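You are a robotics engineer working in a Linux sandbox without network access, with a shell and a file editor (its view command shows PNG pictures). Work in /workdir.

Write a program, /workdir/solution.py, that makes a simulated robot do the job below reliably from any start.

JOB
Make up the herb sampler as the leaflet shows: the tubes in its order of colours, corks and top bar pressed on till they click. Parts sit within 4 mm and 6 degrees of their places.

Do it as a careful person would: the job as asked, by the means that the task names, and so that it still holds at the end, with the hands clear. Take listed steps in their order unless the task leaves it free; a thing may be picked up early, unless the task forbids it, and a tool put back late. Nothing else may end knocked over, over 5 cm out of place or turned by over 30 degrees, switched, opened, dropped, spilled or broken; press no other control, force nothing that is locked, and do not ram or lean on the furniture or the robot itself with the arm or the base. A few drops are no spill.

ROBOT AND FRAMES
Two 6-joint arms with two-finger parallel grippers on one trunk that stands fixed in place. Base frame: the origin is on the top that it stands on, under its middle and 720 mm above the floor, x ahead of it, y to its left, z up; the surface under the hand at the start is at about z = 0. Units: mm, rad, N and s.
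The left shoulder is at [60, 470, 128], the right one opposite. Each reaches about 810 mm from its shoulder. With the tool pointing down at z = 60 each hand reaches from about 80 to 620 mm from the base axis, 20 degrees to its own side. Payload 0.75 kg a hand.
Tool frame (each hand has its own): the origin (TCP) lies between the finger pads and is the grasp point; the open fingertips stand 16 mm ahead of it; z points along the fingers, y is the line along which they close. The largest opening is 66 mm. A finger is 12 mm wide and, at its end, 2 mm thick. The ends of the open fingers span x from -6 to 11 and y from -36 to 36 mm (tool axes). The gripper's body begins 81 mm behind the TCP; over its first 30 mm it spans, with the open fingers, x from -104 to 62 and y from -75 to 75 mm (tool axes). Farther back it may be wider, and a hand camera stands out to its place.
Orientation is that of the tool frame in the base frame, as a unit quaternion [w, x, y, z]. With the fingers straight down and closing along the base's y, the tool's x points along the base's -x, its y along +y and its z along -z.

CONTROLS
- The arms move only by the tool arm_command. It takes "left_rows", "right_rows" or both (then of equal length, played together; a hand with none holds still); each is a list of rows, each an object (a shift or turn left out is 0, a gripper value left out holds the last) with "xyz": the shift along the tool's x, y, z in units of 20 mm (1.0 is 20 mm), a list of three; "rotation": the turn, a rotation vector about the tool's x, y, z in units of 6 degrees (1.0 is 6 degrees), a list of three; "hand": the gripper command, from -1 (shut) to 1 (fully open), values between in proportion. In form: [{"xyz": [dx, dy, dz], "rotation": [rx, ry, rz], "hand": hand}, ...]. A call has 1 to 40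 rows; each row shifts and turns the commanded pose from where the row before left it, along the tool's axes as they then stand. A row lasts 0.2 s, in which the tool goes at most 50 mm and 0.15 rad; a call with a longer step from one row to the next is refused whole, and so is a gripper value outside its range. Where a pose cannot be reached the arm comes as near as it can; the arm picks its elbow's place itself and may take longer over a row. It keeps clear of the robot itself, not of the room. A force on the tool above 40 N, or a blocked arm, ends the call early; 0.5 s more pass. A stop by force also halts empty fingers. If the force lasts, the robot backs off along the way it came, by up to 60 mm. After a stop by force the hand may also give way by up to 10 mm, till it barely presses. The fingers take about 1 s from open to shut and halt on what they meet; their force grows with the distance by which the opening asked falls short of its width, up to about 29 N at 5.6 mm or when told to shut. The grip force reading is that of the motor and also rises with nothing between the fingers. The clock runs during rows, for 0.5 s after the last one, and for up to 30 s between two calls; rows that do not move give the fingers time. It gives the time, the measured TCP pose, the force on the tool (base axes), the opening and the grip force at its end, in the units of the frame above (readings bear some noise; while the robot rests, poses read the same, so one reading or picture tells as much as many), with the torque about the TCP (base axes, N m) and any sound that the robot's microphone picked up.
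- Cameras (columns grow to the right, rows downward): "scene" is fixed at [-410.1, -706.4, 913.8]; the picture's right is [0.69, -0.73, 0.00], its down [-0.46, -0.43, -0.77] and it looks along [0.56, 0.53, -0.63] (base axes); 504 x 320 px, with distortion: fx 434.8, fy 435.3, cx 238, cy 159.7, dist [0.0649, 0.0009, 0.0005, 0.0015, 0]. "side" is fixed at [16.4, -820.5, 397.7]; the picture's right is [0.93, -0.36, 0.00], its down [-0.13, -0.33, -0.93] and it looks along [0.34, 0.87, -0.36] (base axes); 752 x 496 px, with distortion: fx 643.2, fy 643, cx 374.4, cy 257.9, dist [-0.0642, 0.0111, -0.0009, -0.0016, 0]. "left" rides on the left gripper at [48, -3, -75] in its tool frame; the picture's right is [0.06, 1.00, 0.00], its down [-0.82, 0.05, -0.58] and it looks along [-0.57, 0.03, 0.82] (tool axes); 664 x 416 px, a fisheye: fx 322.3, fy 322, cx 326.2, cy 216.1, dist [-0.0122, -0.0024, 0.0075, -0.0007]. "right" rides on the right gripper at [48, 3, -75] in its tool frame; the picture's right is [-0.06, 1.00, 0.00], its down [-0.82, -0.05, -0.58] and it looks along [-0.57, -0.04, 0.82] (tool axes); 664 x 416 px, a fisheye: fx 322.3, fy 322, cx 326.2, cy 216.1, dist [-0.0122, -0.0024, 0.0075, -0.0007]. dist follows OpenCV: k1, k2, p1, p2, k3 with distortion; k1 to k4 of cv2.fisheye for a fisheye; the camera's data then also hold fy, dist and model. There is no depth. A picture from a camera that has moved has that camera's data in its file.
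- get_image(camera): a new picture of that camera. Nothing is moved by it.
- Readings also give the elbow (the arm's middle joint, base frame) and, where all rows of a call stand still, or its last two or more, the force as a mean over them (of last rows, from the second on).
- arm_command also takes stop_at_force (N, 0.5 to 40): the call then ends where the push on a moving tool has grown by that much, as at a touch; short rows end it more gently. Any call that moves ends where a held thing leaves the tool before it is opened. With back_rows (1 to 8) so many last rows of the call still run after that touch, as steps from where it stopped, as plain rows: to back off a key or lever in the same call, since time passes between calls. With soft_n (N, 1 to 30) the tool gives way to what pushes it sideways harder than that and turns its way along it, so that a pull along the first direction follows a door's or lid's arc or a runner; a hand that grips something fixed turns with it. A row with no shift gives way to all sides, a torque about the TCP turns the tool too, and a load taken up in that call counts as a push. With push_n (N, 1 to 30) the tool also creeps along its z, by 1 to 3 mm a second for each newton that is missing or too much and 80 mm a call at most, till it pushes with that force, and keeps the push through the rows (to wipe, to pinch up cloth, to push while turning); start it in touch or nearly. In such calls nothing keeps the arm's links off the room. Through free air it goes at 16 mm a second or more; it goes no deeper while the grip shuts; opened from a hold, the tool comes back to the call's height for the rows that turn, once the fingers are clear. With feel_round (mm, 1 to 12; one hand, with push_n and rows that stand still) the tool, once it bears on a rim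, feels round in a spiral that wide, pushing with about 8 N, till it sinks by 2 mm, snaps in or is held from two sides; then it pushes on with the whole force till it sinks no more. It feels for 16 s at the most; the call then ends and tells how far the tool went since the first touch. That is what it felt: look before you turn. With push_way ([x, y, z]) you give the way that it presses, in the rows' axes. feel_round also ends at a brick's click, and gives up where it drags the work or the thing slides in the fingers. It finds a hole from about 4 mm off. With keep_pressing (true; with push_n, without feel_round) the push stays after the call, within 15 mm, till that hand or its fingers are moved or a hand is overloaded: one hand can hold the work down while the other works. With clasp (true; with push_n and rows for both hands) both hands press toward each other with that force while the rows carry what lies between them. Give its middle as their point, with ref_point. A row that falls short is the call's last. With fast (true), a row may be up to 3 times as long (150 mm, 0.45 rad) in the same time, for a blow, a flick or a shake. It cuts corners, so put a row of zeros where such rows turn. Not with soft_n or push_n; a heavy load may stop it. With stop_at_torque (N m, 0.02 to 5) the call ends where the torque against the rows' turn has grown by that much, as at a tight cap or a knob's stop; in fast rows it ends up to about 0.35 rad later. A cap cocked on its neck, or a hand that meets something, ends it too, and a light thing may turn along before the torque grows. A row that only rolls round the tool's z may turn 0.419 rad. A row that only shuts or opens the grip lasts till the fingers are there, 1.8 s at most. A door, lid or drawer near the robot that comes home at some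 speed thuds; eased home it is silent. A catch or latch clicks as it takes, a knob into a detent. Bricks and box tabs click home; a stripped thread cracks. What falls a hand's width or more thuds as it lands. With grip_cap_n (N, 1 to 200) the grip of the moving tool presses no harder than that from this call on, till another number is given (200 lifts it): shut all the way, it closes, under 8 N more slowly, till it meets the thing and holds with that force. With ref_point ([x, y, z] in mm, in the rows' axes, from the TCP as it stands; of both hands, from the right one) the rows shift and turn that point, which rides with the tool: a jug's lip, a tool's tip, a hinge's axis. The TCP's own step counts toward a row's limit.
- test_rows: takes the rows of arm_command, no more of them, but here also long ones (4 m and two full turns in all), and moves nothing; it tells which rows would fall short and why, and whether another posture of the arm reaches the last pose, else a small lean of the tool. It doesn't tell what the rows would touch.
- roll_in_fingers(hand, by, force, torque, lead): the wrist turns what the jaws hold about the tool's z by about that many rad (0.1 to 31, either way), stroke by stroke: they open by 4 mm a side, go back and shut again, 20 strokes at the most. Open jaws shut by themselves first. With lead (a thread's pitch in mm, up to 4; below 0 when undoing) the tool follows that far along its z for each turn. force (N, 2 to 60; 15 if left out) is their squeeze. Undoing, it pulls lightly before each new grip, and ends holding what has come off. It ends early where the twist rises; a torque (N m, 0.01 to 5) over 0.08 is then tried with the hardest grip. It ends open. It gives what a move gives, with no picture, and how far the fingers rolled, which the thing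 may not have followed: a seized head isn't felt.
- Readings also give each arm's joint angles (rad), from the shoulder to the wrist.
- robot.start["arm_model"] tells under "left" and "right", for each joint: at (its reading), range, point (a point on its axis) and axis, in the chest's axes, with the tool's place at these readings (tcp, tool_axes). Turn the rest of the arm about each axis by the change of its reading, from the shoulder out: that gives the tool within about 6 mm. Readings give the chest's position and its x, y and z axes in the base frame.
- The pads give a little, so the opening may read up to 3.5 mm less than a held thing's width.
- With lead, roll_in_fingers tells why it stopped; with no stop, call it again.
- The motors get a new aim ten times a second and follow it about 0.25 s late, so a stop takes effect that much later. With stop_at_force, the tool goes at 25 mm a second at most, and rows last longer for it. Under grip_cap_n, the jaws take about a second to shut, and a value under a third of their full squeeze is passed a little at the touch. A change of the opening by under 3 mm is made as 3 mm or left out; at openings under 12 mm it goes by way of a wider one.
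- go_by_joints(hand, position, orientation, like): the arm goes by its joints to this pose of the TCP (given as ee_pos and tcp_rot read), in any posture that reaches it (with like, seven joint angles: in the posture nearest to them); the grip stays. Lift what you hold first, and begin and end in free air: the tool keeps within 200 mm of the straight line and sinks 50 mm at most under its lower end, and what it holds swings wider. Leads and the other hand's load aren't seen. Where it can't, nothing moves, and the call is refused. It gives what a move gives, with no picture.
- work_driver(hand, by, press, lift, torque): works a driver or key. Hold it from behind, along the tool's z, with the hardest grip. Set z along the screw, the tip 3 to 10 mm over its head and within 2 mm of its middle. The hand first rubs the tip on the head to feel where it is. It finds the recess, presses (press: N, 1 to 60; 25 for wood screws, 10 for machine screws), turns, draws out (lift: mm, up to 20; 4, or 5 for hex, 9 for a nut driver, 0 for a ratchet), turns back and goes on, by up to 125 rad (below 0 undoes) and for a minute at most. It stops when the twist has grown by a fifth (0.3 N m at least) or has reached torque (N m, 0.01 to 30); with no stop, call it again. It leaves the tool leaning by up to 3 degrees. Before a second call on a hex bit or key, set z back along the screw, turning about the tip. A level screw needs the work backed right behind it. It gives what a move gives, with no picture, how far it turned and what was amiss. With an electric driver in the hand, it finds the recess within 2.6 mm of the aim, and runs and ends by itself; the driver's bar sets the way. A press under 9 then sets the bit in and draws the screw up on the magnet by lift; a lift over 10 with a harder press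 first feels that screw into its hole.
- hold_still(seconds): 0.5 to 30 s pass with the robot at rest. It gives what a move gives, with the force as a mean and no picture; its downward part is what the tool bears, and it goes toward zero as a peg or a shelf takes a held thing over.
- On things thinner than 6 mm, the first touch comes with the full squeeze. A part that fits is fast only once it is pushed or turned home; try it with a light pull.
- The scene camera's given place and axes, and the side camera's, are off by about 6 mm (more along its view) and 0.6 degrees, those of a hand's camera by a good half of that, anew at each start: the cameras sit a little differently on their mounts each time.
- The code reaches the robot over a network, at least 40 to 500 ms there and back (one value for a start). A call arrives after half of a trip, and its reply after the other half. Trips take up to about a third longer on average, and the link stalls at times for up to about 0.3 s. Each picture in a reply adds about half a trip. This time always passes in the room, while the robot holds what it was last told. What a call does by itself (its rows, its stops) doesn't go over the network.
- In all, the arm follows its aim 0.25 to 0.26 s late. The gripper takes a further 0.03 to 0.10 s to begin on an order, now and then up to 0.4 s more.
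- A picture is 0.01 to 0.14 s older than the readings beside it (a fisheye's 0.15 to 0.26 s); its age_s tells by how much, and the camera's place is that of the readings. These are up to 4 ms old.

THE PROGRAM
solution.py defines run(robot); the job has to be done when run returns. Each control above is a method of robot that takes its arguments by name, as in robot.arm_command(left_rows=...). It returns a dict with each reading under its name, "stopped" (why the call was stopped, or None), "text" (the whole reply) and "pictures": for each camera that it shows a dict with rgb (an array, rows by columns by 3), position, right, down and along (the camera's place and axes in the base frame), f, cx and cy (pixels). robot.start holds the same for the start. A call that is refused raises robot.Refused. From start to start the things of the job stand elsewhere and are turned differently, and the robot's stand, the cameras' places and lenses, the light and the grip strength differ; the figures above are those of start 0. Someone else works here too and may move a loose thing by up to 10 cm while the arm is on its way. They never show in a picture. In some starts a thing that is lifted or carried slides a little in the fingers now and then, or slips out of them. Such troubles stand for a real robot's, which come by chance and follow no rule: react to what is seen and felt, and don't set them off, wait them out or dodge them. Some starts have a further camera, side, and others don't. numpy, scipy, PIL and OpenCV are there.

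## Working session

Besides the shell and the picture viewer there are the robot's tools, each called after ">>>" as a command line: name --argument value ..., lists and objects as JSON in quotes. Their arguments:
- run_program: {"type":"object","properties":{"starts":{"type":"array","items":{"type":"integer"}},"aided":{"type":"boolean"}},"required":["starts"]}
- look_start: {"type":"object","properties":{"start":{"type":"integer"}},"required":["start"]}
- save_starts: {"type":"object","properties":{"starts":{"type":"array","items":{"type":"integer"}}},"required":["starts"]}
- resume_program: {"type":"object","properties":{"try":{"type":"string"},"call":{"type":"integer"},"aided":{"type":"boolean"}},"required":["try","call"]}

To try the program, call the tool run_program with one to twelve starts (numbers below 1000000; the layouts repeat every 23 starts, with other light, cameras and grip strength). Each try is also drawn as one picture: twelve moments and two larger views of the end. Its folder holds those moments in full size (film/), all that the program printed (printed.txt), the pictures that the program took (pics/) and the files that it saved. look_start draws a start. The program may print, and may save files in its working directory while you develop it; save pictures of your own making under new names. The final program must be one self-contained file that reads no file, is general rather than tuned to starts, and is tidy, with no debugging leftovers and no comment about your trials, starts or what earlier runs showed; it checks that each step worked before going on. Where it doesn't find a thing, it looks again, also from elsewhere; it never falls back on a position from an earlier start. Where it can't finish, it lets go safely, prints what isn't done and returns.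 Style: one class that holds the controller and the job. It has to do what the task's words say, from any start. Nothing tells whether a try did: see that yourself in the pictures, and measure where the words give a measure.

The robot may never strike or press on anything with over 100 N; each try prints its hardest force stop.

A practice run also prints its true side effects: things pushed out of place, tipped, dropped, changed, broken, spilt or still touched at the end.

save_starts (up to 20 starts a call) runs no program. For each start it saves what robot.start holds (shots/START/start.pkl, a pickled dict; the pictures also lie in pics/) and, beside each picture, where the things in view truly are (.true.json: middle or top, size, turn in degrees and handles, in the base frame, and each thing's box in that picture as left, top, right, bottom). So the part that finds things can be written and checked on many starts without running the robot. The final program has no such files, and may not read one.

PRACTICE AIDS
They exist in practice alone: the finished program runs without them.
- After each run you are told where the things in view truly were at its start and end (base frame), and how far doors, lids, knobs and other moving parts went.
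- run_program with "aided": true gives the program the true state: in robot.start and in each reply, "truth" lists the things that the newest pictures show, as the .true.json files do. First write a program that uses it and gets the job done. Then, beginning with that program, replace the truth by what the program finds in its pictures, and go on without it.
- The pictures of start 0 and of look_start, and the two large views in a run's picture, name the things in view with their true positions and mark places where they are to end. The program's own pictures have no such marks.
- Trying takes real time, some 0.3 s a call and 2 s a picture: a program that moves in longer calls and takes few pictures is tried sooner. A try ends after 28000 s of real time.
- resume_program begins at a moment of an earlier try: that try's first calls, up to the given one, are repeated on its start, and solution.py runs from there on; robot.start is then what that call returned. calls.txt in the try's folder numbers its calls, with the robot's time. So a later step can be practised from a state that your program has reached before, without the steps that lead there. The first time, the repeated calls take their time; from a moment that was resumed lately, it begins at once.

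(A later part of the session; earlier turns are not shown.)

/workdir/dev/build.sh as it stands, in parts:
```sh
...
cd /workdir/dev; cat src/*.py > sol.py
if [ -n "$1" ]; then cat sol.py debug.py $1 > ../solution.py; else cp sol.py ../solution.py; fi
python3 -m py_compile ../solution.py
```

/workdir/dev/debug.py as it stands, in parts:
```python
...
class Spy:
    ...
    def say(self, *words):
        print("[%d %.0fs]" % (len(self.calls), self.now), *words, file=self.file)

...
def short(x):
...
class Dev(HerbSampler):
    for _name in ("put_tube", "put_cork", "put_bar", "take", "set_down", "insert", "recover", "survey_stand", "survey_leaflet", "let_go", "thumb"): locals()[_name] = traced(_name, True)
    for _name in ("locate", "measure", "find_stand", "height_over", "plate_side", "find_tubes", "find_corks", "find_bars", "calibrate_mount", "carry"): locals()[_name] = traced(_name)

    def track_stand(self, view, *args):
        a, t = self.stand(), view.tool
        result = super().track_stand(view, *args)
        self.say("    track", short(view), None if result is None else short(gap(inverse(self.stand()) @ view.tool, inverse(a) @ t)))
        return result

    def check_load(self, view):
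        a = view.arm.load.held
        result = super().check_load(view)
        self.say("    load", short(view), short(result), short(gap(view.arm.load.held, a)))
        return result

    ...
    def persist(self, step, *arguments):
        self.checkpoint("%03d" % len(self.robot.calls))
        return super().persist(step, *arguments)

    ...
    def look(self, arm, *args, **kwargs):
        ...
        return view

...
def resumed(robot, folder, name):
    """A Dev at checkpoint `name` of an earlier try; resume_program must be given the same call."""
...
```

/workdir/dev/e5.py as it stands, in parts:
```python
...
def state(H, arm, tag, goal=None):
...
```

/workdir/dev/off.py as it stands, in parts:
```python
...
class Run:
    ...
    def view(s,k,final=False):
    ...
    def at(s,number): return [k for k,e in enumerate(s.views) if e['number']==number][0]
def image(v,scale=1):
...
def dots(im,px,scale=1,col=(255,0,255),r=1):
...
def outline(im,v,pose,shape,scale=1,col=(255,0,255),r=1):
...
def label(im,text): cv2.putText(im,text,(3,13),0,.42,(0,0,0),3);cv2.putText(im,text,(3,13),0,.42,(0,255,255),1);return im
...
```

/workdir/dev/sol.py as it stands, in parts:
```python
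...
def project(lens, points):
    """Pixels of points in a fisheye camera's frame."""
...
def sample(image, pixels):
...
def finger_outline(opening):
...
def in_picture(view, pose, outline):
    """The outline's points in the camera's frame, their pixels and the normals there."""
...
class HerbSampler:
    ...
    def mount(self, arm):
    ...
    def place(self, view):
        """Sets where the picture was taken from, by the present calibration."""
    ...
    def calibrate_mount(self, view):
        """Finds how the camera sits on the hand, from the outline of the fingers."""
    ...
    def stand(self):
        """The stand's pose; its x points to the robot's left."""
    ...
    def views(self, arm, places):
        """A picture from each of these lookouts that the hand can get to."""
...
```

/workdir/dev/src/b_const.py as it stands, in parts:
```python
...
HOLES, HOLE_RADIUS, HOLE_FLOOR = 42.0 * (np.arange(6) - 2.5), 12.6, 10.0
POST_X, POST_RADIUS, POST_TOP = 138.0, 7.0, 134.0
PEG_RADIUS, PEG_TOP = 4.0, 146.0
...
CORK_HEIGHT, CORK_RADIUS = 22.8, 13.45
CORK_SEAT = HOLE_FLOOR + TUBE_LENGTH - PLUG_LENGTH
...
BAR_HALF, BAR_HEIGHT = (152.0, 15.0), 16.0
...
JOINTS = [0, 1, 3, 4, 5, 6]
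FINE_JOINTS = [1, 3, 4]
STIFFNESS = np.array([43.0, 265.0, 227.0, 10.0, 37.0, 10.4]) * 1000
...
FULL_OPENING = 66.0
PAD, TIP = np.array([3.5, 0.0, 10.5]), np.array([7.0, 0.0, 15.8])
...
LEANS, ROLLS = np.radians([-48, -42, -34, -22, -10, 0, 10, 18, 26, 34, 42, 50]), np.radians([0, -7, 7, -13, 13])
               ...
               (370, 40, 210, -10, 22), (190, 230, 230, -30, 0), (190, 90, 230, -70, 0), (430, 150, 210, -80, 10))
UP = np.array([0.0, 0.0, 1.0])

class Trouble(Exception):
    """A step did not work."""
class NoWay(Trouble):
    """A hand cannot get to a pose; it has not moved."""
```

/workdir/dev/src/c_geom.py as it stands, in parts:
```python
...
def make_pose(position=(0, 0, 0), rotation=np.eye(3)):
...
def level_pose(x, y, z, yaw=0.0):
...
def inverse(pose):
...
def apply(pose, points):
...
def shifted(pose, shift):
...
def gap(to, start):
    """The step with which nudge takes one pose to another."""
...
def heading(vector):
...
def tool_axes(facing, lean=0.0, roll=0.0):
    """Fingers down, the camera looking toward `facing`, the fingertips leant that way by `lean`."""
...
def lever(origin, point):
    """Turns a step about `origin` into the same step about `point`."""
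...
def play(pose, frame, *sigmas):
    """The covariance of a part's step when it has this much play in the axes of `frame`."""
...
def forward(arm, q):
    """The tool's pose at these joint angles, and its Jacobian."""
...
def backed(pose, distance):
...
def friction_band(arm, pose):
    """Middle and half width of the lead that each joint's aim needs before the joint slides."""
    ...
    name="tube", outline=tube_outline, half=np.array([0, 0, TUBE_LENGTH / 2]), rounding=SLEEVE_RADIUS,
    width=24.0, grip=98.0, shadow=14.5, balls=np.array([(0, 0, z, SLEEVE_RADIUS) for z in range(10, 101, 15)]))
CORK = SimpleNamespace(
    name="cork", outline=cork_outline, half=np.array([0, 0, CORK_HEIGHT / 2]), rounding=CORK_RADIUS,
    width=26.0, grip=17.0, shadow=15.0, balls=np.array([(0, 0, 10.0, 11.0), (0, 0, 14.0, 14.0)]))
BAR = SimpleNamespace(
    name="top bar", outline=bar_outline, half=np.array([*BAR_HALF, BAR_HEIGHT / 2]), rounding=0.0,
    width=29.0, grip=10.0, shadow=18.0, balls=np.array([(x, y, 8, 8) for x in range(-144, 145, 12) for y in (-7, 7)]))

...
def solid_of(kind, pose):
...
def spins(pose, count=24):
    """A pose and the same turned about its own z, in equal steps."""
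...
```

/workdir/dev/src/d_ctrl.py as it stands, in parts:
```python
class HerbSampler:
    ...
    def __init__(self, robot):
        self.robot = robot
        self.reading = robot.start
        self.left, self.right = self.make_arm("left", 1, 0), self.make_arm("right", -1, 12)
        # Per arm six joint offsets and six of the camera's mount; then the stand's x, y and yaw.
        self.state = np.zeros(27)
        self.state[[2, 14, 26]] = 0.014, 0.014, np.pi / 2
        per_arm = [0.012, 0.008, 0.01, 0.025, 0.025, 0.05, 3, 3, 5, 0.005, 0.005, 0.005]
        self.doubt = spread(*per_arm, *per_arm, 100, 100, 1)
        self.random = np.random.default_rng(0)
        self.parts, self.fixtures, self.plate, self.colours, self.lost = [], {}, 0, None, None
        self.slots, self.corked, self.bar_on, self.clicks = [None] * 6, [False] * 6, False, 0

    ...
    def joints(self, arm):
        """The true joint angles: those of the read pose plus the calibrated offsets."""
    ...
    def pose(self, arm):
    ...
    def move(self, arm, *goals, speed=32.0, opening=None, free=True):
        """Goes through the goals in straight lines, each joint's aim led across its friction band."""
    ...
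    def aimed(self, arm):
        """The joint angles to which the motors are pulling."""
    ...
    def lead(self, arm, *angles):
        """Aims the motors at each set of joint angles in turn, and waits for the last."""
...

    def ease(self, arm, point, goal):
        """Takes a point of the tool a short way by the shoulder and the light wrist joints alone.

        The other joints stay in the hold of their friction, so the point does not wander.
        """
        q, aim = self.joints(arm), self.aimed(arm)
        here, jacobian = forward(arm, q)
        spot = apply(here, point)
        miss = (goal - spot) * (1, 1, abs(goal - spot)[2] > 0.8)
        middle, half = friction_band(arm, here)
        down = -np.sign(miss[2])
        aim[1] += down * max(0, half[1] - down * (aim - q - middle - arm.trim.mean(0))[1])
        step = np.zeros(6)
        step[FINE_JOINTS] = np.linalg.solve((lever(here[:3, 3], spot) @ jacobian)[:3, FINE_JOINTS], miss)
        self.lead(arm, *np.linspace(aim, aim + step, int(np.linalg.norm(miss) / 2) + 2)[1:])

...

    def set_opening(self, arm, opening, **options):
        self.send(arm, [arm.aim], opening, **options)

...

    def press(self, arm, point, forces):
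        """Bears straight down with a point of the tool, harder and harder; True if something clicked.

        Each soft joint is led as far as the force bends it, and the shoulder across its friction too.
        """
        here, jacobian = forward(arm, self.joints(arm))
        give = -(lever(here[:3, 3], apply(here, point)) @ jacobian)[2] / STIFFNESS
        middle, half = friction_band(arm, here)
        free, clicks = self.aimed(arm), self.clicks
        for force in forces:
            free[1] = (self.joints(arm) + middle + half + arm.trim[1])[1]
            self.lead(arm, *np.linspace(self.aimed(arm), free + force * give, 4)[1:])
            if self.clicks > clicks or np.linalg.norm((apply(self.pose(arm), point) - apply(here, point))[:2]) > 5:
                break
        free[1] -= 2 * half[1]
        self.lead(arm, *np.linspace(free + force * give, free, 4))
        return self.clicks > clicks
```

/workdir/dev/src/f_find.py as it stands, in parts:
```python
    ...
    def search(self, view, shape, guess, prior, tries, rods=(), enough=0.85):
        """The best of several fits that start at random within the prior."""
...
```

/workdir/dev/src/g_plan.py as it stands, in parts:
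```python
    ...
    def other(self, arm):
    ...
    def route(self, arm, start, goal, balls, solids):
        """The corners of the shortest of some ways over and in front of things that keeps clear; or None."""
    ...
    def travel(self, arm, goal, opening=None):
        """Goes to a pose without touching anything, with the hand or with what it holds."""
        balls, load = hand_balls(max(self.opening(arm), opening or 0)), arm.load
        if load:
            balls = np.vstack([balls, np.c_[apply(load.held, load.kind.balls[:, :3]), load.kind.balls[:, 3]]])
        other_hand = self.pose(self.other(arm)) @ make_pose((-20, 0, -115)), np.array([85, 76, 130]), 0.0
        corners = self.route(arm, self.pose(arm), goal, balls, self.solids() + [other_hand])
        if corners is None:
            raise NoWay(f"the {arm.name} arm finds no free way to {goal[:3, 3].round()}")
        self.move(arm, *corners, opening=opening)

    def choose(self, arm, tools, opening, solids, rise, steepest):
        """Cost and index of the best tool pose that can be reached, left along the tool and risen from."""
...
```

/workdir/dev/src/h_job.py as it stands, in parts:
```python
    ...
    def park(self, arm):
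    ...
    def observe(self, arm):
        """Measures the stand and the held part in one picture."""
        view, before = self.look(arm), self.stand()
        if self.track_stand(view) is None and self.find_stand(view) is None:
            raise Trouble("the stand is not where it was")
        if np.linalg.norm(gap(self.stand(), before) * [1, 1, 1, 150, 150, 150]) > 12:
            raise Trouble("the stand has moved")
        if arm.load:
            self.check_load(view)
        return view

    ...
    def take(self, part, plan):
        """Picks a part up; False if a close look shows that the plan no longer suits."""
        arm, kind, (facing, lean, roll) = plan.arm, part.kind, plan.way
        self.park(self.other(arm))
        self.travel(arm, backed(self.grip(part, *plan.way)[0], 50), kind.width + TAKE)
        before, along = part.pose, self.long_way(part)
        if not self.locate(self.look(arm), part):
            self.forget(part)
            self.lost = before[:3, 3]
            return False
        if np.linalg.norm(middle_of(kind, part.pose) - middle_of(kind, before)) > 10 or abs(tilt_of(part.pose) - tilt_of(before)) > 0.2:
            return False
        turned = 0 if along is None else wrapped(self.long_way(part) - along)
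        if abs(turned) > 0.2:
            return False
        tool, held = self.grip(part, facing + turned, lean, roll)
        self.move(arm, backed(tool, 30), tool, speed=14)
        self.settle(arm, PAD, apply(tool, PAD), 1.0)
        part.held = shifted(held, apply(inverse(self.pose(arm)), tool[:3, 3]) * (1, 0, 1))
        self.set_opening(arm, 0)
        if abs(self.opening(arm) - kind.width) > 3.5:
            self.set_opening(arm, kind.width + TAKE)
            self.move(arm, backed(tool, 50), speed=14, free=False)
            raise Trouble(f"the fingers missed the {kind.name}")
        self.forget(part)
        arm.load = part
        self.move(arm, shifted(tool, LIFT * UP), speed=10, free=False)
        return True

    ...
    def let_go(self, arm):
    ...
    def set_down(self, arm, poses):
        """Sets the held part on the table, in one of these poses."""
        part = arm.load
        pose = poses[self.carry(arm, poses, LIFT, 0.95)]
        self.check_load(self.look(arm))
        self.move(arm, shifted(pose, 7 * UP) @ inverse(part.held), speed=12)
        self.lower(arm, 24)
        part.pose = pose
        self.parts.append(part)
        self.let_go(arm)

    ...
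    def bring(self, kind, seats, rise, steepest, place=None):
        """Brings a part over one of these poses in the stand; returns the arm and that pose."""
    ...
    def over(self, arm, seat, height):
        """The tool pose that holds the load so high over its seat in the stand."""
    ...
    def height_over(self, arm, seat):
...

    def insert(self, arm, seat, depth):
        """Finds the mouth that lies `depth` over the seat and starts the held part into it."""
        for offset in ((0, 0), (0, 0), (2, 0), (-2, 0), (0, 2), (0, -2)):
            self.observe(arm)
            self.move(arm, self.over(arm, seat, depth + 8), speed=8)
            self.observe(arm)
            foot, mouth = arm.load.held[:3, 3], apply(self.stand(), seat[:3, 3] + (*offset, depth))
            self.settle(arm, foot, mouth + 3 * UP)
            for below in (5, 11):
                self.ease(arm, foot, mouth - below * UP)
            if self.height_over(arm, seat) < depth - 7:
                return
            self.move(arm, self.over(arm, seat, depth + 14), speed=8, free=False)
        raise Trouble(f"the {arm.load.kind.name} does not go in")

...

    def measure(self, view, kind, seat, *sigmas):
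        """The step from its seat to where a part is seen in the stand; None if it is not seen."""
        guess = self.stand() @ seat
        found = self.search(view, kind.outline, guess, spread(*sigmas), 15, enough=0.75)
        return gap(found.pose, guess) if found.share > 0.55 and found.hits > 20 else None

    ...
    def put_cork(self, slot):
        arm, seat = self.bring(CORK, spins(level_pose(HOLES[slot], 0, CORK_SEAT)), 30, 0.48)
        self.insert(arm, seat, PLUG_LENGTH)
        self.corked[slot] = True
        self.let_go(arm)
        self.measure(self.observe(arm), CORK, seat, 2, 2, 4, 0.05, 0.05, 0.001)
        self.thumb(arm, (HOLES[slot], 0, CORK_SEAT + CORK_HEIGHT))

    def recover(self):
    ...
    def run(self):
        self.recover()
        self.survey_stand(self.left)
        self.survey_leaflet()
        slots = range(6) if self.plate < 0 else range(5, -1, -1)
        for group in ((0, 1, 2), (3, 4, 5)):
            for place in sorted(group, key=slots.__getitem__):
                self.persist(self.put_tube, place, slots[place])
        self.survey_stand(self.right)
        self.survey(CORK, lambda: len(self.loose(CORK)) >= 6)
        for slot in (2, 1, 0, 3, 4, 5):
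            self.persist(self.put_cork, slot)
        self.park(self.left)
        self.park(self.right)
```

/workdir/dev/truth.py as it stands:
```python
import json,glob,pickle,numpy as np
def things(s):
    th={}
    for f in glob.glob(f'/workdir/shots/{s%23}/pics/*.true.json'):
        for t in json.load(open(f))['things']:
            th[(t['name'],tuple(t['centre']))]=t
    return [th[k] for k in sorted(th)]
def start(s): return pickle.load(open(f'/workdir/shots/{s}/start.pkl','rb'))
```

```bash
cd /workdir/dev && python3 - <<'E'
s=open('src/d_ctrl.py').read()
a=s.index("    def ease(");b=s.index("    def set_opening(")
s=s[:a]+'''    def miss(self, arm, point, goal):
        """What a point of the tool lacks of where the goal pose has it, in x, y, z, and the tool in yaw."""
        here = self.pose(arm)
        return np.r_[apply(goal, point) - apply(here, point), gap(goal, here)[5]]

    def fine_step(self, arm, point, change):
        """The turns of the shoulder and the light wrist joints that make this change of x, y, z and yaw."""
        here, jacobian = forward(arm, self.joints(arm))
        link, step = lever(here[:3, 3], apply(here, point)) @ jacobian, np.zeros(6)
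        step[FINE_JOINTS] = np.linalg.solve(link[[0, 1, 2, 5]][:, FINE_JOINTS], change)
        return step

    def ease(self, arm, point, goal):
        """Takes a point of the tool a short way. Friction holds the waist and elbow, so it does not wander."""
        miss, aim = self.miss(arm, point, goal), self.aimed(arm)
        miss[2] *= abs(miss[2]) > 1.0
        middle, half = friction_band(arm, goal)
        down = -np.sign(miss[2])
        aim[1] += down * max(0, half[1] - down * (aim - self.joints(arm) - middle - arm.trim.mean(0))[1])
        rows = int(np.linalg.norm(miss) / 2) + 2
        self.lead(arm, *np.linspace(aim, aim + self.fine_step(arm, point, miss), rows)[1:])

    def settle(self, arm, point, goal, within):
        for _ in range(6):
            miss = self.miss(arm, point, goal)
            if np.hypot(*miss[:2]) < within and abs(miss[2]) < 2 and abs(miss[3]) < within / 100:
                return
            self.ease(arm, point, goal)

    def wring(self, arm, point, angle):
        """Twists the tool to and fro about the upright through a point of it, and keeps pushing as it did."""
        aim, step = self.aimed(arm), self.fine_step(arm, point, (0, 0, 0, angle))
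        self.lead(arm, *(aim + part * step for part in (1, 0, -1, 0) * 2))

'''+s[b:]
s=s.replace("self.bar_on, self.clicks = [None] * 6, [False] * 6, False, 0","self.bar_on, self.clicks = [False] * 6, [False] * 6, False, 0")
open('src/d_ctrl.py','w').write(s)
s=open('src/b_const.py').read()
s=s.replace("FINE_JOINTS = [1, 3, 4]","FINE_JOINTS = [1, 3, 4, 5]")
s=s.replace("UP = np.array","""# Where a hand watches the top bar from, in the stand's frame.
BAR_VIEWS = ((200, 60, 235, -20, 22), (230, 70, 240, -30, 25), (190, 110, 230, -15, 32), (250, 30, 240, -50, 22))
UP = np.array""")
open('src/b_const.py','w').write(s)
s=open('src/c_geom.py').read()
s=s.replace("width=24.0, grip=98.0,","width=24.0, grip=98.0, wring=0.1,").replace("width=26.0, grip=17.0,","width=26.0, grip=17.0, wring=0.13,").replace("width=29.0, grip=10.0,","width=29.0, grip=10.0, wring=0.02,")
open('src/c_geom.py','w').write(s)
s=open('src/g_plan.py').read()
s=s.replace('''        other_hand = self.pose(self.other(arm)) @ make_pose((-20, 0, -115)), np.array([85, 76, 130]), 0.0
        corners = self.route(arm, self.pose(arm), goal, balls, self.solids() + [other_hand])
''','''        beside, its_load = self.pose(self.other(arm)), self.other(arm).load
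        solids = self.solids() + [(beside @ make_pose((-20, 0, -115)), np.array([85, 76, 130]), 0.0)]
        solids += [solid_of(its_load.kind, beside @ its_load.held)] if its_load else []
        corners = self.route(arm, self.pose(arm), goal, balls, solids)
''')
open('src/g_plan.py','w').write(s)
s=open('src/f_find.py').read()
a=s.index("    def check_load(")
s=s[:a]+'''    def check_load(self, view, arm):
        """Measures how a part sits in the arm's fingers, allowing for more play if it has slid."""
        part, tool = arm.load, self.pose(arm)
        guess, pads, best = tool @ part.held, tool @ make_pose(PAD), None
        for slack in (1, 4):
            prior = play(guess, pads, 1.5 * slack, 0.6, 2 * slack, 0.015, 0.03 * slack, 0.015)
            found = self.search(view, part.kind.outline, guess, prior, 6 * slack, enough=0.75)
            best = found if best is None or found.hits > 1.25 * best.hits else best
            if best.share > 0.7:
                break
        if best.share > 0.55:
            part.held = inverse(tool) @ best.pose
        return best
'''
open('src/f_find.py','w').write(s)
s=open('src/h_job.py').read()
s=s.replace("self.check_load(view)","self.check_load(view, arm)").replace("self.check_load(self.look(arm))","self.check_load(self.look(arm), arm)")
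s=s.replace("self.settle(arm, PAD, apply(tool, PAD), 1.0)","self.settle(arm, PAD, tool, 1.5)")
a=s.index("    def insert(");b=s.index("    def measure(")
s=s[:a]+'''    def watch(self, arm):
        """The other hand measures the held top bar and the stand from the side."""
        watcher = self.other(arm)
        for x, y, z, facing, lean in BAR_VIEWS:
            axes = tool_axes(self.state[26] - np.pi / 2 + watcher.side * np.radians(facing), np.radians(lean))
            goal = make_pose(apply(self.stand(), (watcher.side * x, y, z)), axes)
            try:
                if np.linalg.norm(gap(goal, self.pose(watcher))) > 8:
                    self.travel(watcher, goal, FULL_OPENING)
            except NoWay:
                continue
            if self.check_load(self.observe(watcher), arm).share > 0.55:
                return

    def insert(self, arm, seat, depth):
        """Finds the mouth that lies `depth` over the seat and lets the held part sink into it."""
        for offset in ((0, 0), (0, 0), (1.5, 0), (-1.5, 0), (0, 1.5), (0, -1.5)):
            for final in (False, True):
                if arm.load.kind is BAR:
                    self.watch(arm)
                self.observe(arm)
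                if not final:
                    self.move(arm, self.over(arm, seat, depth + 8), speed=8)
            foot, mouth = arm.load.held[:3, 3], shifted(seat, (*offset, depth))
            self.settle(arm, foot, self.over(arm, mouth, 4), 0.6)
            self.ease(arm, foot, self.over(arm, mouth, -5))
            for _ in range(5):
                height = self.height_over(arm, mouth)
                if height < -8:
                    return
                if height > -3.5 or arm.load.kind is BAR:
                    self.wring(arm, foot, arm.load.kind.wring)
                    height = self.height_over(arm, mouth)
                self.ease(arm, foot, self.over(arm, mouth, height - 2 if height > -2.5 else -11.5))
            self.move(arm, self.over(arm, mouth, 14), speed=8, free=False)
        raise Trouble(f"the {arm.load.kind.name} does not go in")

    def thumb(self, spot):
        """Presses on a point of the stand's frame with shut fingertips; True if that made a click."""
        top, options = apply(self.stand(), spot), []
        for arm in (self.left, self.right):
            ahead = heading(top - arm.points[1])
            tools = [make_pose(top + 14 * UP - axes @ TIP, axes) for axes in
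                     (tool_axes(ahead + twisted, lean) for twisted, lean in product((0, -0.4, 0.4), LEANS[5:10]))]
            choice = self.choose(arm, tools, 0, self.solids(), 10, 0.62)
            if choice:
                options.append((choice[0] + np.linalg.norm(self.pose(arm)[:3, 3] - top) / 80, arm, tools[choice[1]]))
        if not options:
            raise NoWay(f"no hand can press at {top.round()}")
        _, arm, tool = min(options, key=lambda option: option[0])
        self.park(self.other(arm))
        self.travel(arm, tool, 0)
        self.observe(arm)
        tool = shifted(tool, apply(self.stand(), spot) - top)
        self.settle(arm, TIP, shifted(tool, -6 * UP), 1.2)
        self.ease(arm, TIP, shifted(tool, -15 * UP))
        clicked = self.press(arm, TIP, (5, 10, 14, 18, 21, 24, 27))
        self.move(arm, backed(tool, 10), speed=8, free=False)
        return clicked

'''+s[b:]
s=s.replace("self.thumb(arm, (HOLES[slot], 0, CORK_SEAT + CORK_HEIGHT))\n",'''self.thumb((HOLES[slot], 0, CORK_SEAT + CORK_HEIGHT))

    def put_bar(self):
        arm, seat = self.bring(BAR, spins(level_pose(0, 0, POST_TOP), 2), 30, 0.5)
        self.insert(arm, seat, PEG_TOP - POST_TOP)
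        self.bar_on = True
        self.let_go(arm)
        self.measure(self.observe(self.other(arm)), BAR, seat, 2, 2, 3, 0.02, 0.02, 0.01)
        for x in (-125, 125):
            self.thumb((x, 0, POST_TOP + BAR_HEIGHT))
''')
s=s.replace('''        self.park(self.left)
        self.park(self.right)
''','''        self.persist(self.put_bar)
        self.park(self.left)
        self.park(self.right)
''')
open('src/h_job.py','w').write(s)
s=open('debug.py').read()
a=s.index("    def check_load(");b=s.index("    def press(")
s=s[:a]+'''    def check_load(self, view, arm):
        a = arm.load.held
        result = super().check_load(view, arm)
        self.say("    load", short(view), short(view.arm), short(result), short(gap(arm.load.held, a)))
        return result

'''+s[b:]
a=s.index("    def ease(");b=s.index("    def set_opening(")
s=s[:a]+'''    def ease(self, arm, point, goal):
        before = self.miss(arm, point, goal)
        super().ease(arm, point, goal)
        self.say("      ease", short(before * (1, 1, 1, 138)), "->", short(self.miss(arm, point, goal) * (1, 1, 1, 138)))

    def wring(self, arm, point, angle):
        before = self.pose(arm)
        super().wring(arm, point, angle)
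        self.say("      wring", short(-self.miss(arm, point, before) * (1, 1, 1, 138)))

'''+s[b:]
s=s.replace('"height_over", ','')
open('debug.py','w').write(s)
E
./build.sh none.py
```

```text
(no output)
```

>>> run_program --starts '[3,9,0,1]'

```text
start 3: the program ran to its end; ended at 716 s after 459 calls; force stops 0; side effects: tube bar is still touched; picture: runs/016_start3/film.png
truly, at the start (base frame, mm): teak tube stand middle [334.0, 14.0, 73.0], turned -87.0 degrees; moringa tube middle [350.0, 377.0, 61.0], turned -90.0 degrees; roselle tube middle [290.0, 377.0, 61.0], turned -90.0 degrees; lemongrass tube middle [350.0, 261.0, 61.0], turned -90.0 degrees; blue pea tube middle [290.0, 319.0, 61.0], turned -90.0 degrees; turmeric tube middle [290.0, 261.0, 61.0], turned -90.0 degrees; basil tube middle [350.0, 319.0, 61.0], turned -90.0 degrees; cork middle [294.0, -189.0, 18.0], turned 22.0 degrees; cork middle [340.0, -263.0, 18.0], turned -68.0 degrees; cork middle [313.0, -329.0, 18.0], turned -135.0 degrees; cork middle [365.0, -197.0, 18.0], turned 89.0 degrees; cork middle [408.0, -281.0, 12.0], turned 60.0 degrees; cork middle [378.0, -354.0, 13.0], turned -22.0 degrees; top bar middle [441.0, 43.0, 8.0], turned -89.0 degrees; small parts board middle [333.0, -252.0, 3.0], turned -91.0 degrees; filling block middle [320.0, 319.0, 13.0], turned -90.0 degrees
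truly, at the end (base frame, mm): teak tube stand middle [334.0, 14.0, 73.0], turned -87.0 degrees; moringa tube middle [328.0, 119.0, 65.0], turned -144.0 degrees; roselle tube middle [331.0, 77.0, 65.0], turned -125.0 degrees; lemongrass tube middle [333.0, 35.0, 65.0], turned -111.0 degrees; blue pea tube middle [335.0, -6.0, 65.0], turned -128.0 degrees; turmeric tube middle [337.0, -49.0, 65.0], turned -89.0 degrees; basil tube middle [339.0, -90.0, 65.0], turned -120.0 degrees; cork middle [335.0, -6.0, 121.0], turned 65.0 degrees; cork middle [339.0, -90.0, 121.0], turned -39.0 degrees; cork middle [331.0, 77.0, 121.0], turned -130.0 degrees; cork middle [337.0, -49.0, 121.0], turned 110.0 degrees; cork middle [333.0, 35.0, 121.0], turned 95.0 degrees; cork middle [328.0, 119.0, 121.0], turned -47.0 degrees; top bar middle [333.0, 14.0, 172.0], turned -87.0 degrees; small parts board middle [333.0, -252.0, 3.0], turned -91.0 degrees; sampler leaflet middle [589.0, -36.0, 133.0], turned -88.0 degrees
<run_path>.Trouble: the stand is not where it was

start 9: the program ran to its end; ended at 817 s after 477 calls; force stops 0; side effects: tube bar is still touched; picture: runs/016_start9/film.png
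truly, at the start (base frame, mm): teak tube stand middle [330.0, 68.0, 73.0], turned -81.0 degrees; moringa tube middle [338.0, 438.0, 61.0], turned -54.0 degrees; roselle tube middle [289.0, 403.0, 61.0], turned -54.0 degrees; lemongrass tube middle [405.0, 344.0, 61.0], turned -54.0 degrees; blue pea tube middle [323.0, 356.0, 61.0], turned -54.0 degrees; turmeric tube middle [356.0, 309.0, 61.0], turned -54.0 degrees; basil tube middle [371.0, 391.0, 61.0], turned -54.0 degrees; cork middle [285.0, -154.0, 18.0], turned 99.0 degrees; cork middle [322.0, -206.0, 18.0], turned 17.0 degrees; cork middle [323.0, -266.0, 18.0], turned 36.0 degrees; cork middle [344.0, -145.0, 18.0], turned 99.0 degrees; cork middle [372.0, -185.0, 18.0], turned 177.0 degrees; cork middle [374.0, -253.0, 18.0], turned 31.0 degrees; top bar middle [446.0, 51.0, 8.0], turned -90.0 degrees; filling block middle [347.0, 374.0, 13.0], turned -54.0 degrees; small parts board middle [323.0, -205.0, 3.0], turned -81.0 degrees
truly, at the end (base frame, mm): teak tube stand middle [330.0, 68.0, 73.0], turned -81.0 degrees; moringa tube middle [315.0, 171.0, 65.0], turned -114.0 degrees; roselle tube middle [320.0, 130.0, 65.0], turned -89.0 degrees; lemongrass tube middle [327.0, 89.0, 65.0], turned -86.0 degrees; blue pea tube middle [334.0, 48.0, 65.0], turned -96.0 degrees; turmeric tube middle [340.0, 6.0, 65.0], turned -91.0 degrees; basil tube middle [346.0, -36.0, 65.0], turned -121.0 degrees; cork middle [340.0, 6.0, 121.0], turned 97.0 degrees; cork middle [327.0, 89.0, 121.0], turned 25.0 degrees; cork middle [315.0, 171.0, 121.0], turned 95.0 degrees; cork middle [334.0, 48.0, 121.0], turned 75.0 degrees; cork middle [346.0, -36.0, 121.0], turned -157.0 degrees; cork middle [320.0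, 130.0, 121.0], turned 92.0 degrees; top bar middle [329.0, 66.0, 171.0], turned -82.0 degrees; small parts board middle [323.0, -205.0, 3.0], turned -81.0 degrees; sampler leaflet middle [621.0, 177.0, 133.0], turned -91.0 degrees
<run_path>.Trouble: the stand is not where it was

start 0: the program ran to its end; ended at 1015 s after 694 calls; force stops 0; side effects: tube basil is still touched; picture: runs/016_start0/film.png
truly, at the start (base frame, mm): teak tube stand middle [313.0, -10.0, 73.0], turned 88.0 degrees; moringa tube middle [370.0, 336.0, 61.0], turned -84.0 degrees; roselle tube middle [310.0, 330.0, 61.0], turned -84.0 degrees; lemongrass tube middle [381.0, 220.0, 61.0], turned -84.0 degrees; blue pea tube middle [316.0, 272.0, 61.0], turned -84.0 degrees; turmeric tube middle [322.0, 214.0, 61.0], turned -84.0 degrees; basil tube middle [376.0, 278.0, 61.0], turned -84.0 degrees; cork middle [290.0, -252.0, 18.0], turned 151.0 degrees; cork middle [286.0, -308.0, 18.0], turned -117.0 degrees; cork middle [337.0, -383.0, 18.0], turned 120.0 degrees; cork middle [413.0, -268.0, 13.0], turned -95.0 degrees; cork middle [367.0, -323.0, 18.0], turned 90.0 degrees; cork middle [388.0, -386.0, 18.0], turned -179.0 degrees; top bar middle [446.0, -20.0, 8.0], turned 96.0 degrees; filling block middle [346.0, 275.0, 13.0], turned -84.0 degrees; small parts board middle [337.0, -323.0, 3.0], turned -90.0 degrees
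truly, at the end (base frame, mm): teak tube stand middle [318.0, -9.0, 73.0], turned 86.0 degrees; moringa tube middle [311.0, -113.0, 65.0], turned -140.0 degrees; roselle tube middle [314.0, -71.0, 65.0], turned -119.0 degrees; lemongrass tube middle [316.0, -29.0, 65.0], turned -109.0 degrees; blue pea tube middle [319.0, 13.0, 65.0], turned -109.0 degrees; turmeric tube middle [323.0, 54.0, 65.0], turned -103.0 degrees; basil tube middle [323.0, 98.0, 90.0], turned -153.0 degrees; cork middle [316.0, -29.0, 121.0], turned 164.0 degrees; cork middle [314.0, -71.0, 121.0], turned -97.0 degrees; cork middle [319.0, 13.0, 121.0], turned 161.0 degrees; cork middle [321.0, 98.0, 152.0], turned -14.0 degrees; cork middle [311.0, -113.0, 121.0], turned 119.0 degrees; cork middle [323.0, 54.0, 121.0], turned -133.0 degrees; top bar middle [446.0, -20.0, 8.0], turned 96.0 degrees; filling block middle [346.0, 275.0, 13.0], turned -84.0 degrees; small parts board middle [337.0, -323.0, 3.0], turned -90.0 degrees
<run_path>.Trouble: the stand is not where it was

start 1: the program ran to its end; ended at 894 s after 483 calls; force stops 0; side effects: none; picture: runs/016_start1/film.png
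truly, at the start (base frame, mm): teak tube stand middle [326.0, 93.0, 73.0], turned -90.0 degrees; moringa tube middle [399.0, 430.0, 61.0], turned -86.0 degrees; roselle tube middle [340.0, 427.0, 61.0], turned -86.0 degrees; lemongrass tube middle [407.0, 315.0, 61.0], turned -86.0 degrees; blue pea tube middle [343.0, 369.0, 61.0], turned -86.0 degrees; turmeric tube middle [347.0, 311.0, 61.0], turned -86.0 degrees; basil tube middle [403.0, 372.0, 61.0], turned -86.0 degrees; cork middle [326.0, -107.0, 13.0], turned 147.0 degrees; cork middle [308.0, -200.0, 18.0], turned 90.0 degrees; cork middle [317.0, -273.0, 18.0], turned -172.0 degrees; cork middle [360.0, -145.0, 18.0], turned 16.0 degrees; cork middle [368.0, -200.0, 18.0], turned 90.0 degrees; cork middle [368.0, -256.0, 18.0], turned 90.0 degrees; top bar middle [416.0, -37.0, 8.0], turned 92.0 degrees; small parts board middle [338.0, -200.0, 3.0], turned -90.0 degrees; sampler leaflet middle [586.0, -9.0, 133.0], turned -79.0 degrees
truly, at the end (base frame, mm): teak tube stand middle [326.0, 93.0, 73.0], turned -90.0 degrees; moringa tube middle [325.0, 198.0, 65.0], turned -155.0 degrees; roselle tube middle [326.0, 156.0, 65.0], turned -138.0 degrees; lemongrass tube middle [326.0, 114.0, 65.0], turned -107.0 degrees; blue pea tube middle [327.0, 72.0, 65.0], turned -142.0 degrees; turmeric tube middle [326.0, 30.0, 65.0], turned -117.0 degrees; basil tube middle [328.0, -13.0, 65.0], turned -131.0 degrees; cork middle [326.0, -107.0, 13.0], turned 147.0 degrees; cork middle [308.0, -200.0, 18.0], turned 90.0 degrees; cork middle [317.0, -273.0, 18.0], turned -172.0 degrees; cork middle [360.0, -145.0, 18.0], turned 16.0 degrees; cork middle [368.0, -200.0, 18.0], turned 90.0 degrees; cork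 middle [368.0, -256.0, 18.0], turned 90.0 degrees; top bar middle [416.0, -37.0, 8.0], turned 92.0 degrees; small parts board middle [338.0, -200.0, 3.0], turned -90.0 degrees; tea towel middle [347.0, -429.0, 15.0], its own corners [[223.0, -391.0, 1.0], [210.0, -513.0, 1.0], [485.0, -526.0, 1.0], [499.0, -384.0, 1.0]], 44% lying open
<run_path>.Trouble: no cork can be brought to its place
```

```bash
cd /workdir/runs && cat > /workdir/dev/lg.sh <<'E'
#!/bin/bash
# lg.sh run 'start pattern' [lines] : the log from the first match on, without the small stuff
awk "/$2/{p=1} p" /workdir/runs/$1/log.txt | grep -vE "${4:-track v[0-9]* .-?0\.[0-9], -?0\.[0-9], -?0\.[0-9]\]|^ |^Trace|^$}" | sed -E 's/^\[([0-9]*) [0-9]*s\] +/\1 /' | cut -c1-150 | head -${3:-60}
E
chmod +x /workdir/dev/lg.sh; /workdir/dev/lg.sh 016_start3 put_bar 22; echo; /workdir/dev/lg.sh 016_start0 "put_cork 5" 70; echo;  /workdir/dev/lg.sh 016_start1 "survey_stand R" 25
```

```text
392 > put_bar 
395 find_bars v395 -> []
398 find_bars v398 -> []
401 find_bars v401 -> [top bar([440.9, 42.4, 5.7] t0)]
401 > take top bar([440.9, 42.4, 5.7] t0) plan(L [271, 18, 0] c2)
404 locate v404 top bar([440.7, 41.1, 7.9] t0) -> True
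406 ease [-0.7, 1.5, -0.6, 0.2] -> [-0.2, 0.9, -0.2, -0.0]
407 opening 0 29.1 32.8
409 carry L [[333.3, 13.3, 134.0] [333.3, 13.3, 134.0]] 30 0.50 -> 0
409 > insert L [0.0, 0.0, 134.0] 12.00
412 load v412 R fit(38 0.97) [0.2, 0.1, -0.4][0.0, -0.2, -0.2]
414 track v414 None
414 track v414 None
414 find_stand v414 -> None
414 TROUBLE in insert L [0.0, 0.0, 134.0] 12.00 : the stand is not where it was
414 > recover 
416 > put_bar 
418 carry L [[333.3, 13.4, 134.0] [333.3, 13.4, 134.0]] 30 0.50 -> 0
418 > insert L [0.0, 0.0, 134.0] 12.00
421 load v421 R fit(38 0.97) [0.2, 0.1, 0.1][-0.0, 0.2, -0.1]
423 track v423 None
423 track v423 None

349 > put_cork 5
349 > take cork([407.0, -273.4, 12.4] t92) plan(R [-4, -42, 0] c22)
352 locate v352 cork([406.4, -270.6, 14.3] t94) -> True
354 opening 0 25.2 28.5
355 > set_down R [24]
356 carry R [24] 36.00 0.95 -> 3
358 load v358 R fit(49 0.86) [0.1, 0.1, -0.6][-0.0, -0.6, 0.0]
361 > let_go R
363 opening 38.20 38.2 0.0
364 > take cork([215.0, -30.0, 11.4] t0) plan(L [-73, 10, 0] c5)
368 locate v368 cork([217.6, -27.8, 8.7] t1) -> True
370 ease [2.0, -1.6, 3.2, -0.2] -> [0.4, 0.0, 1.1, 0.1]
371 opening 0 25.2 29.6
373 carry L [24] 30 0.48 -> 14
373 > insert L [105.0, 0.0, 109.0] 11.00
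375 load v375 L fit(30 0.86) [0.1, -0.0, -1.1][-0.2, -0.8, 0.0]
378 load v378 L fit(36 0.82) [-4.6, 0.0, -1.7][-0.1, -23.9, -0.0]
379 ease [-1.4, 3.8, -4.3, -0.0] -> [-0.7, 0.1, -1.0, -0.3]
380 ease [-0.7, 0.1, -1.0, -0.3] -> [-0.7, 0.2, -1.0, -0.3]
381 ease [-0.7, 0.2, -1.0, -0.3] -> [1.3, -1.2, 0.8, 0.5]
382 ease [1.3, -1.2, 0.8, 0.5] -> [0.1, -0.2, 0.8, 0.5]
383 ease [0.1, -0.2, -8.2, 0.5] -> [-0.8, 1.1, -5.9, -0.5]
384 wring [0.3, -0.3, -0.1, -1.0]
385 ease [-1.1, 1.3, -2.0, 0.5] -> [-0.9, 0.9, -2.0, -0.7]
386 wring [0.1, 0.4, -0.0, -0.0]
387 ease [-1.0, 0.5, -2.0, -0.7] -> [-1.1, 0.6, -1.9, -1.1]
388 wring [-0.3, 0.3, 0.0, -0.9]
389 ease [-0.7, 0.3, -2.0, -0.3] -> [-0.6, 0.2, -2.0, -0.3]
390 wring [0.1, 0.2, -0.0, -0.4]
391 ease [-0.7, 0.1, -2.0, 0.1] -> [-0.9, 0.4, -2.0, 0.1]
392 wring [-0.2, -0.5, 0.1, -0.0]
393 ease [-0.7, 0.9, -2.0, 0.0] -> [-0.7, 0.9, -2.0, 0.0]
396 load v396 L fit(34 0.77) [0.0, 0.0, -0.9][-0.0, -0.7, -0.0]
399 load v399 L fit(34 0.77) [-0.6, -0.0, 0.3][-0.0, -1.1, -0.0]
400 ease [-0.3, 0.8, -2.5, 0.0] -> [-0.5, 0.9, -1.9, 0.0]
401 ease [-0.5, 0.9, -1.9, 0.0] -> [-0.4, 0.4, 1.1, 0.2]
402 ease [-0.4, 0.4, -7.9, 0.2] -> [0.5, -0.7, -2.0, -0.0]
403 wring [-0.3, -0.4, -0.4, -1.0]
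404 ease [0.8, -0.3, -8.1, 1.0] -> [0.2, 0.6, -7.9, -0.0]
405 ease [0.2, 0.6, -7.9, -0.0] -> [0.1, 0.6, -7.8, -0.8]
406 ease [0.1, 0.6, -7.8, -0.8] -> [-0.0, 0.7, -7.5, -0.8]
407 ease [-0.0, 0.7, -7.5, -0.8] -> [-1.3, 0.8, -7.0, 0.4]
408 ease [-1.3, 0.8, -7.0, 0.4] -> [0.6, -0.6, 5.5, 0.4]
411 load v411 L fit(30 0.77) [2.9, 0.5, -10.4][0.3, -0.8, 0.1]
414 load v414 L fit(27 0.71) [0.4, -0.1, -1.3][0.0, 0.1, 0.0]
415 ease [0.6, 2.7, -3.9, 0.3] -> [0.2, 2.0, -0.6, 0.4]
416 ease [0.2, 2.0, -0.6, 0.4] -> [0.6, 0.2, 0.4, 0.3]
417 ease [0.6, 0.2, 0.4, 0.3] -> [0.6, 0.1, 0.5, 0.3]
418 ease [0.6, 0.1, -8.5, 0.3] -> [0.6, -0.8, -0.6, 0.3]
419 ease [0.6, -0.8, -7.1, 0.3] -> [0.5, -0.6, -7.0, 0.4]
420 ease [0.5, -0.6, -7.0, 0.4] -> [0.1, 0.7, -6.9, 0.1]
421 ease [0.1, 0.7, -6.9, 0.1] -> [0.0, 1.1, -6.7, -0.7]
422 ease [0.0, 1.1, -6.7, -0.7] -> [-0.5, 1.4, -6.4, -0.3]
423 ease [-0.5, 1.4, -6.4, -0.3] -> [-0.3, 0.7, -5.6, -0.1]
426 load v426 L fit(29 0.78) [0.8, -0.1, -1.0][0.0, 0.8, 0.0]
429 load v429 L fit(28 0.76) [-0.2, -0.2, -0.5][-0.1, -0.4, -0.0]
430 ease [-0.3, 0.3, -2.2, -0.2] -> [-0.5, 0.5, 0.1, -0.2]
431 ease [-0.5, 0.5, 0.1, -0.2] -> [-0.0, 0.0, 2.4, -0.1]
432 ease [-0.0, 0.0, 2.4, -0.1] -> [-0.1, -0.1, 3.1, 0.3]
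433 ease [-0.1, -0.1, 3.1, 0.3] -> [0.2, -0.2, 2.1, 0.2]
434 ease [0.2, -0.2, 2.1, 0.2] -> [0.2, -0.3, 1.3, -0.1]
435 ease [0.2, -0.3, -7.7, -0.1] -> [-0.4, 0.4, -2.2, 0.3]
436 wring [0.3, 0.7, -1.7, -0.6]
437 ease [-0.7, -0.3, -6.9, 0.9] -> [-0.4, -0.2, -6.8, -0.9]
438 ease [-0.4, -0.2, -6.8, -0.9] -> [-0.5, -0.0, -6.7, -0.7]
439 ease [-0.5, -0.0, -6.7, -0.7] -> [-0.5, 0.3, -6.6, 0.1]
440 ease [-0.5, 0.3, -6.6, 0.1] -> [-0.4, 0.4, -6.5, 0.1]
441 ease [-0.4, 0.4, -6.5, 0.1] -> [-0.3, 0.5, -6.1, 0.0]
444 load v444 L fit(27 0.75) [-0.5, -0.2, -0.3][-0.0, -0.5, -0.0]
447 load v447 L fit(27 0.75) [-0.1, 0.0, -0.1][0.0, -0.4, 0.0]

154 > survey_stand R
158 calibrate_mount v158 -> False
158 track v158 [6.5, 6.4, 3.6][1.6, -3.2, -1.1]
158 find_stand v158 -> [328.4, 93.4, 0.0]
161 calibrate_mount v161 -> True
161 track v161 [2.0, -4.6, 4.0][1.2, -0.3, -0.3]
164 calibrate_mount v164 -> False
164 track v164 None
164 find_stand v164 -> None
167 calibrate_mount v167 -> True
167 track v167 None
167 track v167 None
167 find_stand v167 -> None
170 track v170 [-3.8, 2.4, 2.4][0.1, -0.1, -0.0]
173 find_corks v173 -> [cork([323.8, -272.3, 9.1] t0) cork([374.8, -255.0, 9.2] t0) cork([314.3, -199.9, 9.6] t0) cork([330.7, -110.7, 10.0] t68) cork
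173 CHECKPOINT 173 173
173 > put_cork 2
173 > take cork([365.8, -144.4, 9.2] t1) plan(R [92, 26, 0] c10)
176 locate v176 cork([365.8, -144.4, 9.2] t1) -> False
176 > take cork([374.1, -199.2, 9.5] t0) plan(R [56, 26, 0] c9)
179 locate v179 cork([374.1, -199.2, 9.5] t0) -> False
179 > take cork([314.3, -199.9, 9.6] t0) plan(R [62, 26, 0] c9)
182 locate v182 cork([314.3, -199.9, 9.6] t0) -> False
182 > take cork([374.8, -255.0, 9.2] t0) plan(R [49, 26, 0] c9)
185 locate v185 cork([374.8, -255.0, 9.2] t0) -> False
```

```bash
cd /workdir/dev && cat > show.py <<'E'
"""show.py run:num[:crop] ... -> /tmp/a.png with the believed stand, fingers and load drawn in"""
import sys
from off import *
ims=[];cache={}
cols=int(sys.argv[1]);scale=float(sys.argv[2])
for a in sys.argv[3:]:
    name,nums,*box=a.split(':');R=cache.setdefault(name,None) or Run(name);cache[name]=R
    for num in nums.split(','):
        k=max(k for k,e in enumerate(R.views) if e['number']<=int(num))
        v=R.view(k);H=R.H
        if k+1<len(R.views):
            e=R.views[k+1];H.state=e['state'].copy();H.place(v)
            for arm,l in zip((H.left,H.right),e['world']['loads']):
                if arm.load and l: arm.load.held=l['held']
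        im=image(v,scale)
        outline(im,v,H.stand(),stand_outline,scale,(255,255,0),.8);outline(im,v,v.tool,lambda e:finger_outline(v.opening),scale,(0,255,0),.8)
        for arm in (H.left,H.right):
            if arm.load: outline(im,v,H.pose(arm)@arm.load.held,arm.load.kind.outline,scale,(255,0,255),.8)
        for p in H.parts: outline(im,v,p.pose,p.kind.outline,scale,(0,0,255),.7)
        if box: l,t,r,b=(np.array(box[0].split(','),float)*scale).astype(int);im=im[t:b,l:r].copy()
        ims.append(label(im,'%s %d %s'%(name,v.number,v.arm.name)))
ims+=[0*ims[0]]*(-len(ims)%cols)
cv2.imwrite('/tmp/a.png',np.vstack([np.hstack(ims[i:i+cols]) for i in range(0,len(ims),cols)]))
E
rm -f /tmp/a.png; python3 show.py 2 1 016_start1:158,161,164,167,170,176
```

```text
(no output)
```

View /tmp/a.png

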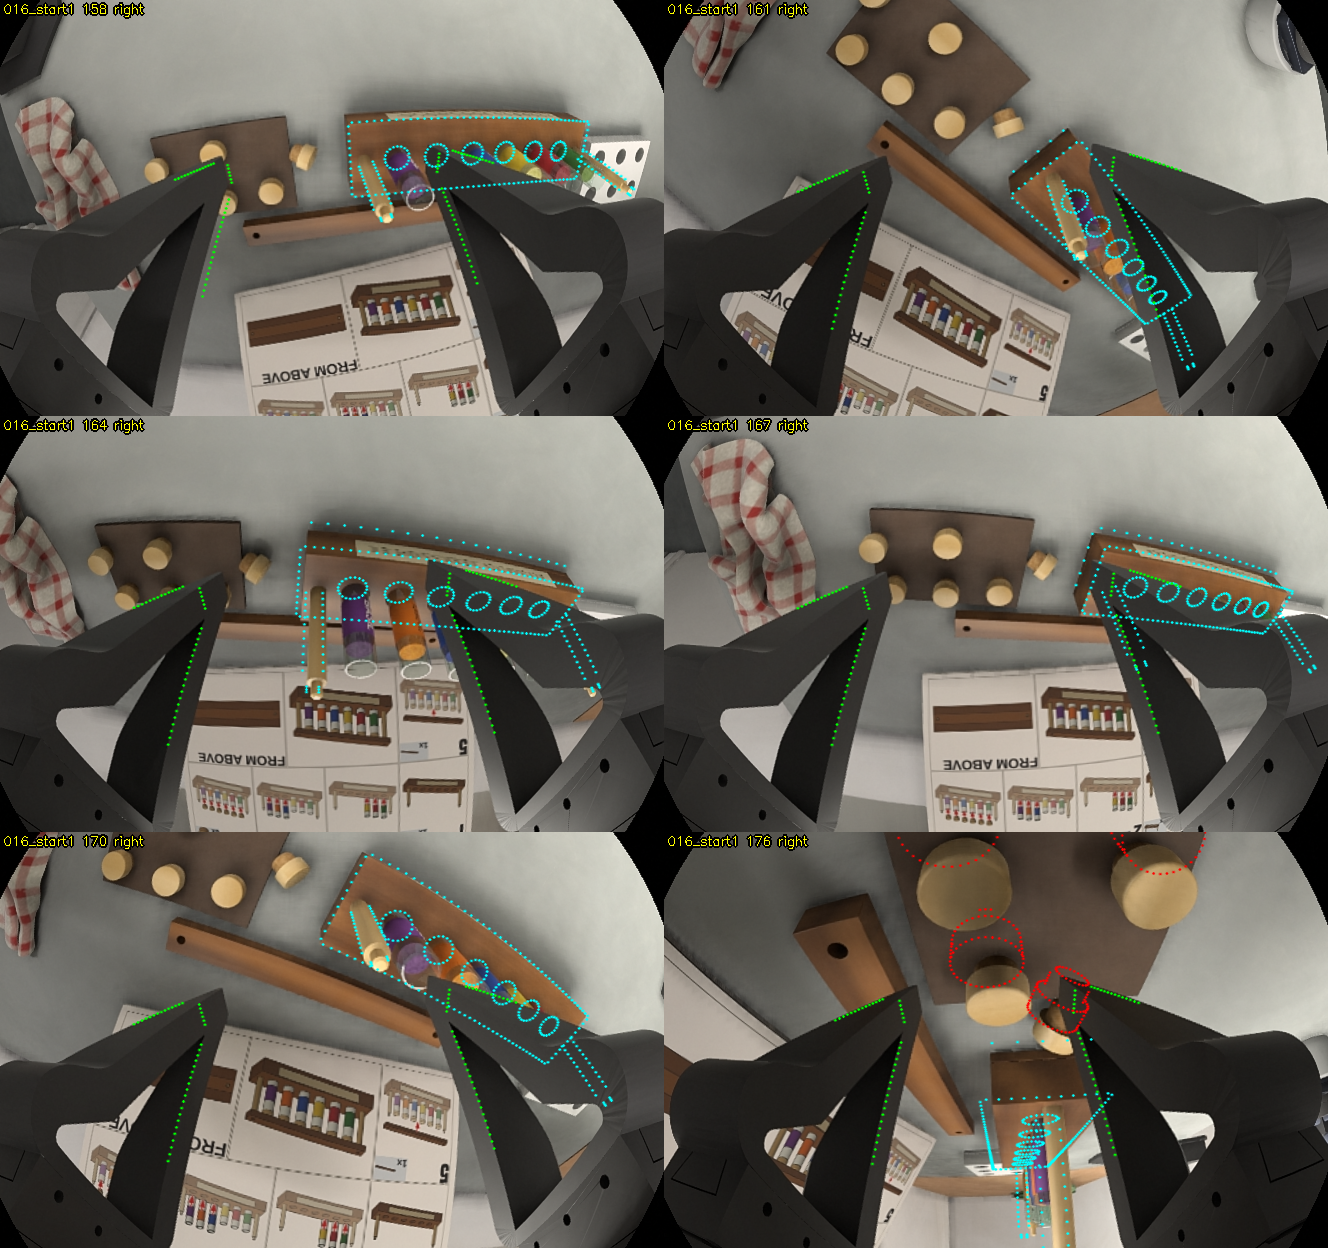

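```bash
cd /workdir/dev && cat > t45.py <<'E'
from off import *
R=Run('016_start1');ims=[]
for num in (158,161,164):
    v=R.view(R.at(num));H=R.H
    H.state=R.views[R.at(158)]['state'].copy();H.doubt=R.views[R.at(158)]['doubt'].copy();H.place(v)
    o=finger_outline(v.opening)
    points,_,normals=in_picture(v,v.tool,o)
    shifts=np.mgrid[-9:10:1.5,-9:10:1.5,-16:17:2].reshape(3,-1).T
    px,grey=project(v.lens,points-shifts[:,None]),v.smooth.sum(2)
    c=sample(grey,px-3*normals)-sample(grey,px+3*normals);sc=np.clip(c,-.4,.4).sum(1)
    k=np.argsort(-sc)[:3];print(num,v.opening,[(shifts[i].tolist(),round(float(sc[i]),1)) for i in k],v.arm.mount[:3,3].round(1))
    im=image(v,2);outline(im,v,v.tool,lambda e:o,2,(0,255,0));dots(im,px[k[0]],2,(0,0,255))
    print(H.calibrate_mount(v),H.state[v.arm.mounting].round(3));outline(im,v,v.tool,lambda e:o,2,(255,0,255))
    ims.append(im[240:640,240:1080])
cv2.imwrite('/tmp/a.png',np.vstack(ims))
E
rm -f /tmp/a.png; python3 t45.py
```

```text
158 66.1 [([0.0, -3.0, 4.0], 20.4), ([0.0, -3.0, 2.0], 20.3), ([0.0, -1.5, 0.0], 19.7)] [ 48.1   2.8 -74.5]
False [0. 0. 0. 0. 0. 0.]
161 66.1 [([0.0, 1.5, -2.0], 25.5), ([-1.5, -1.5, 8.0], 23.9), ([0.0, 3.0, -4.0], 23.3)] [ 48.1   2.8 -74.5]
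True [ 8.190e-01  1.546e+00 -1.830e+00 -2.000e-03 -2.000e-03  1.000e-03]
164 66.1 [([-1.5, -3.0, 10.0], 20.8), ([-1.5, -1.5, 8.0], 20.2), ([-3.0, -3.0, 10.0], 19.5)] [ 48.1   2.8 -74.5]
False [0. 0. 0. 0. 0. 0.]
```

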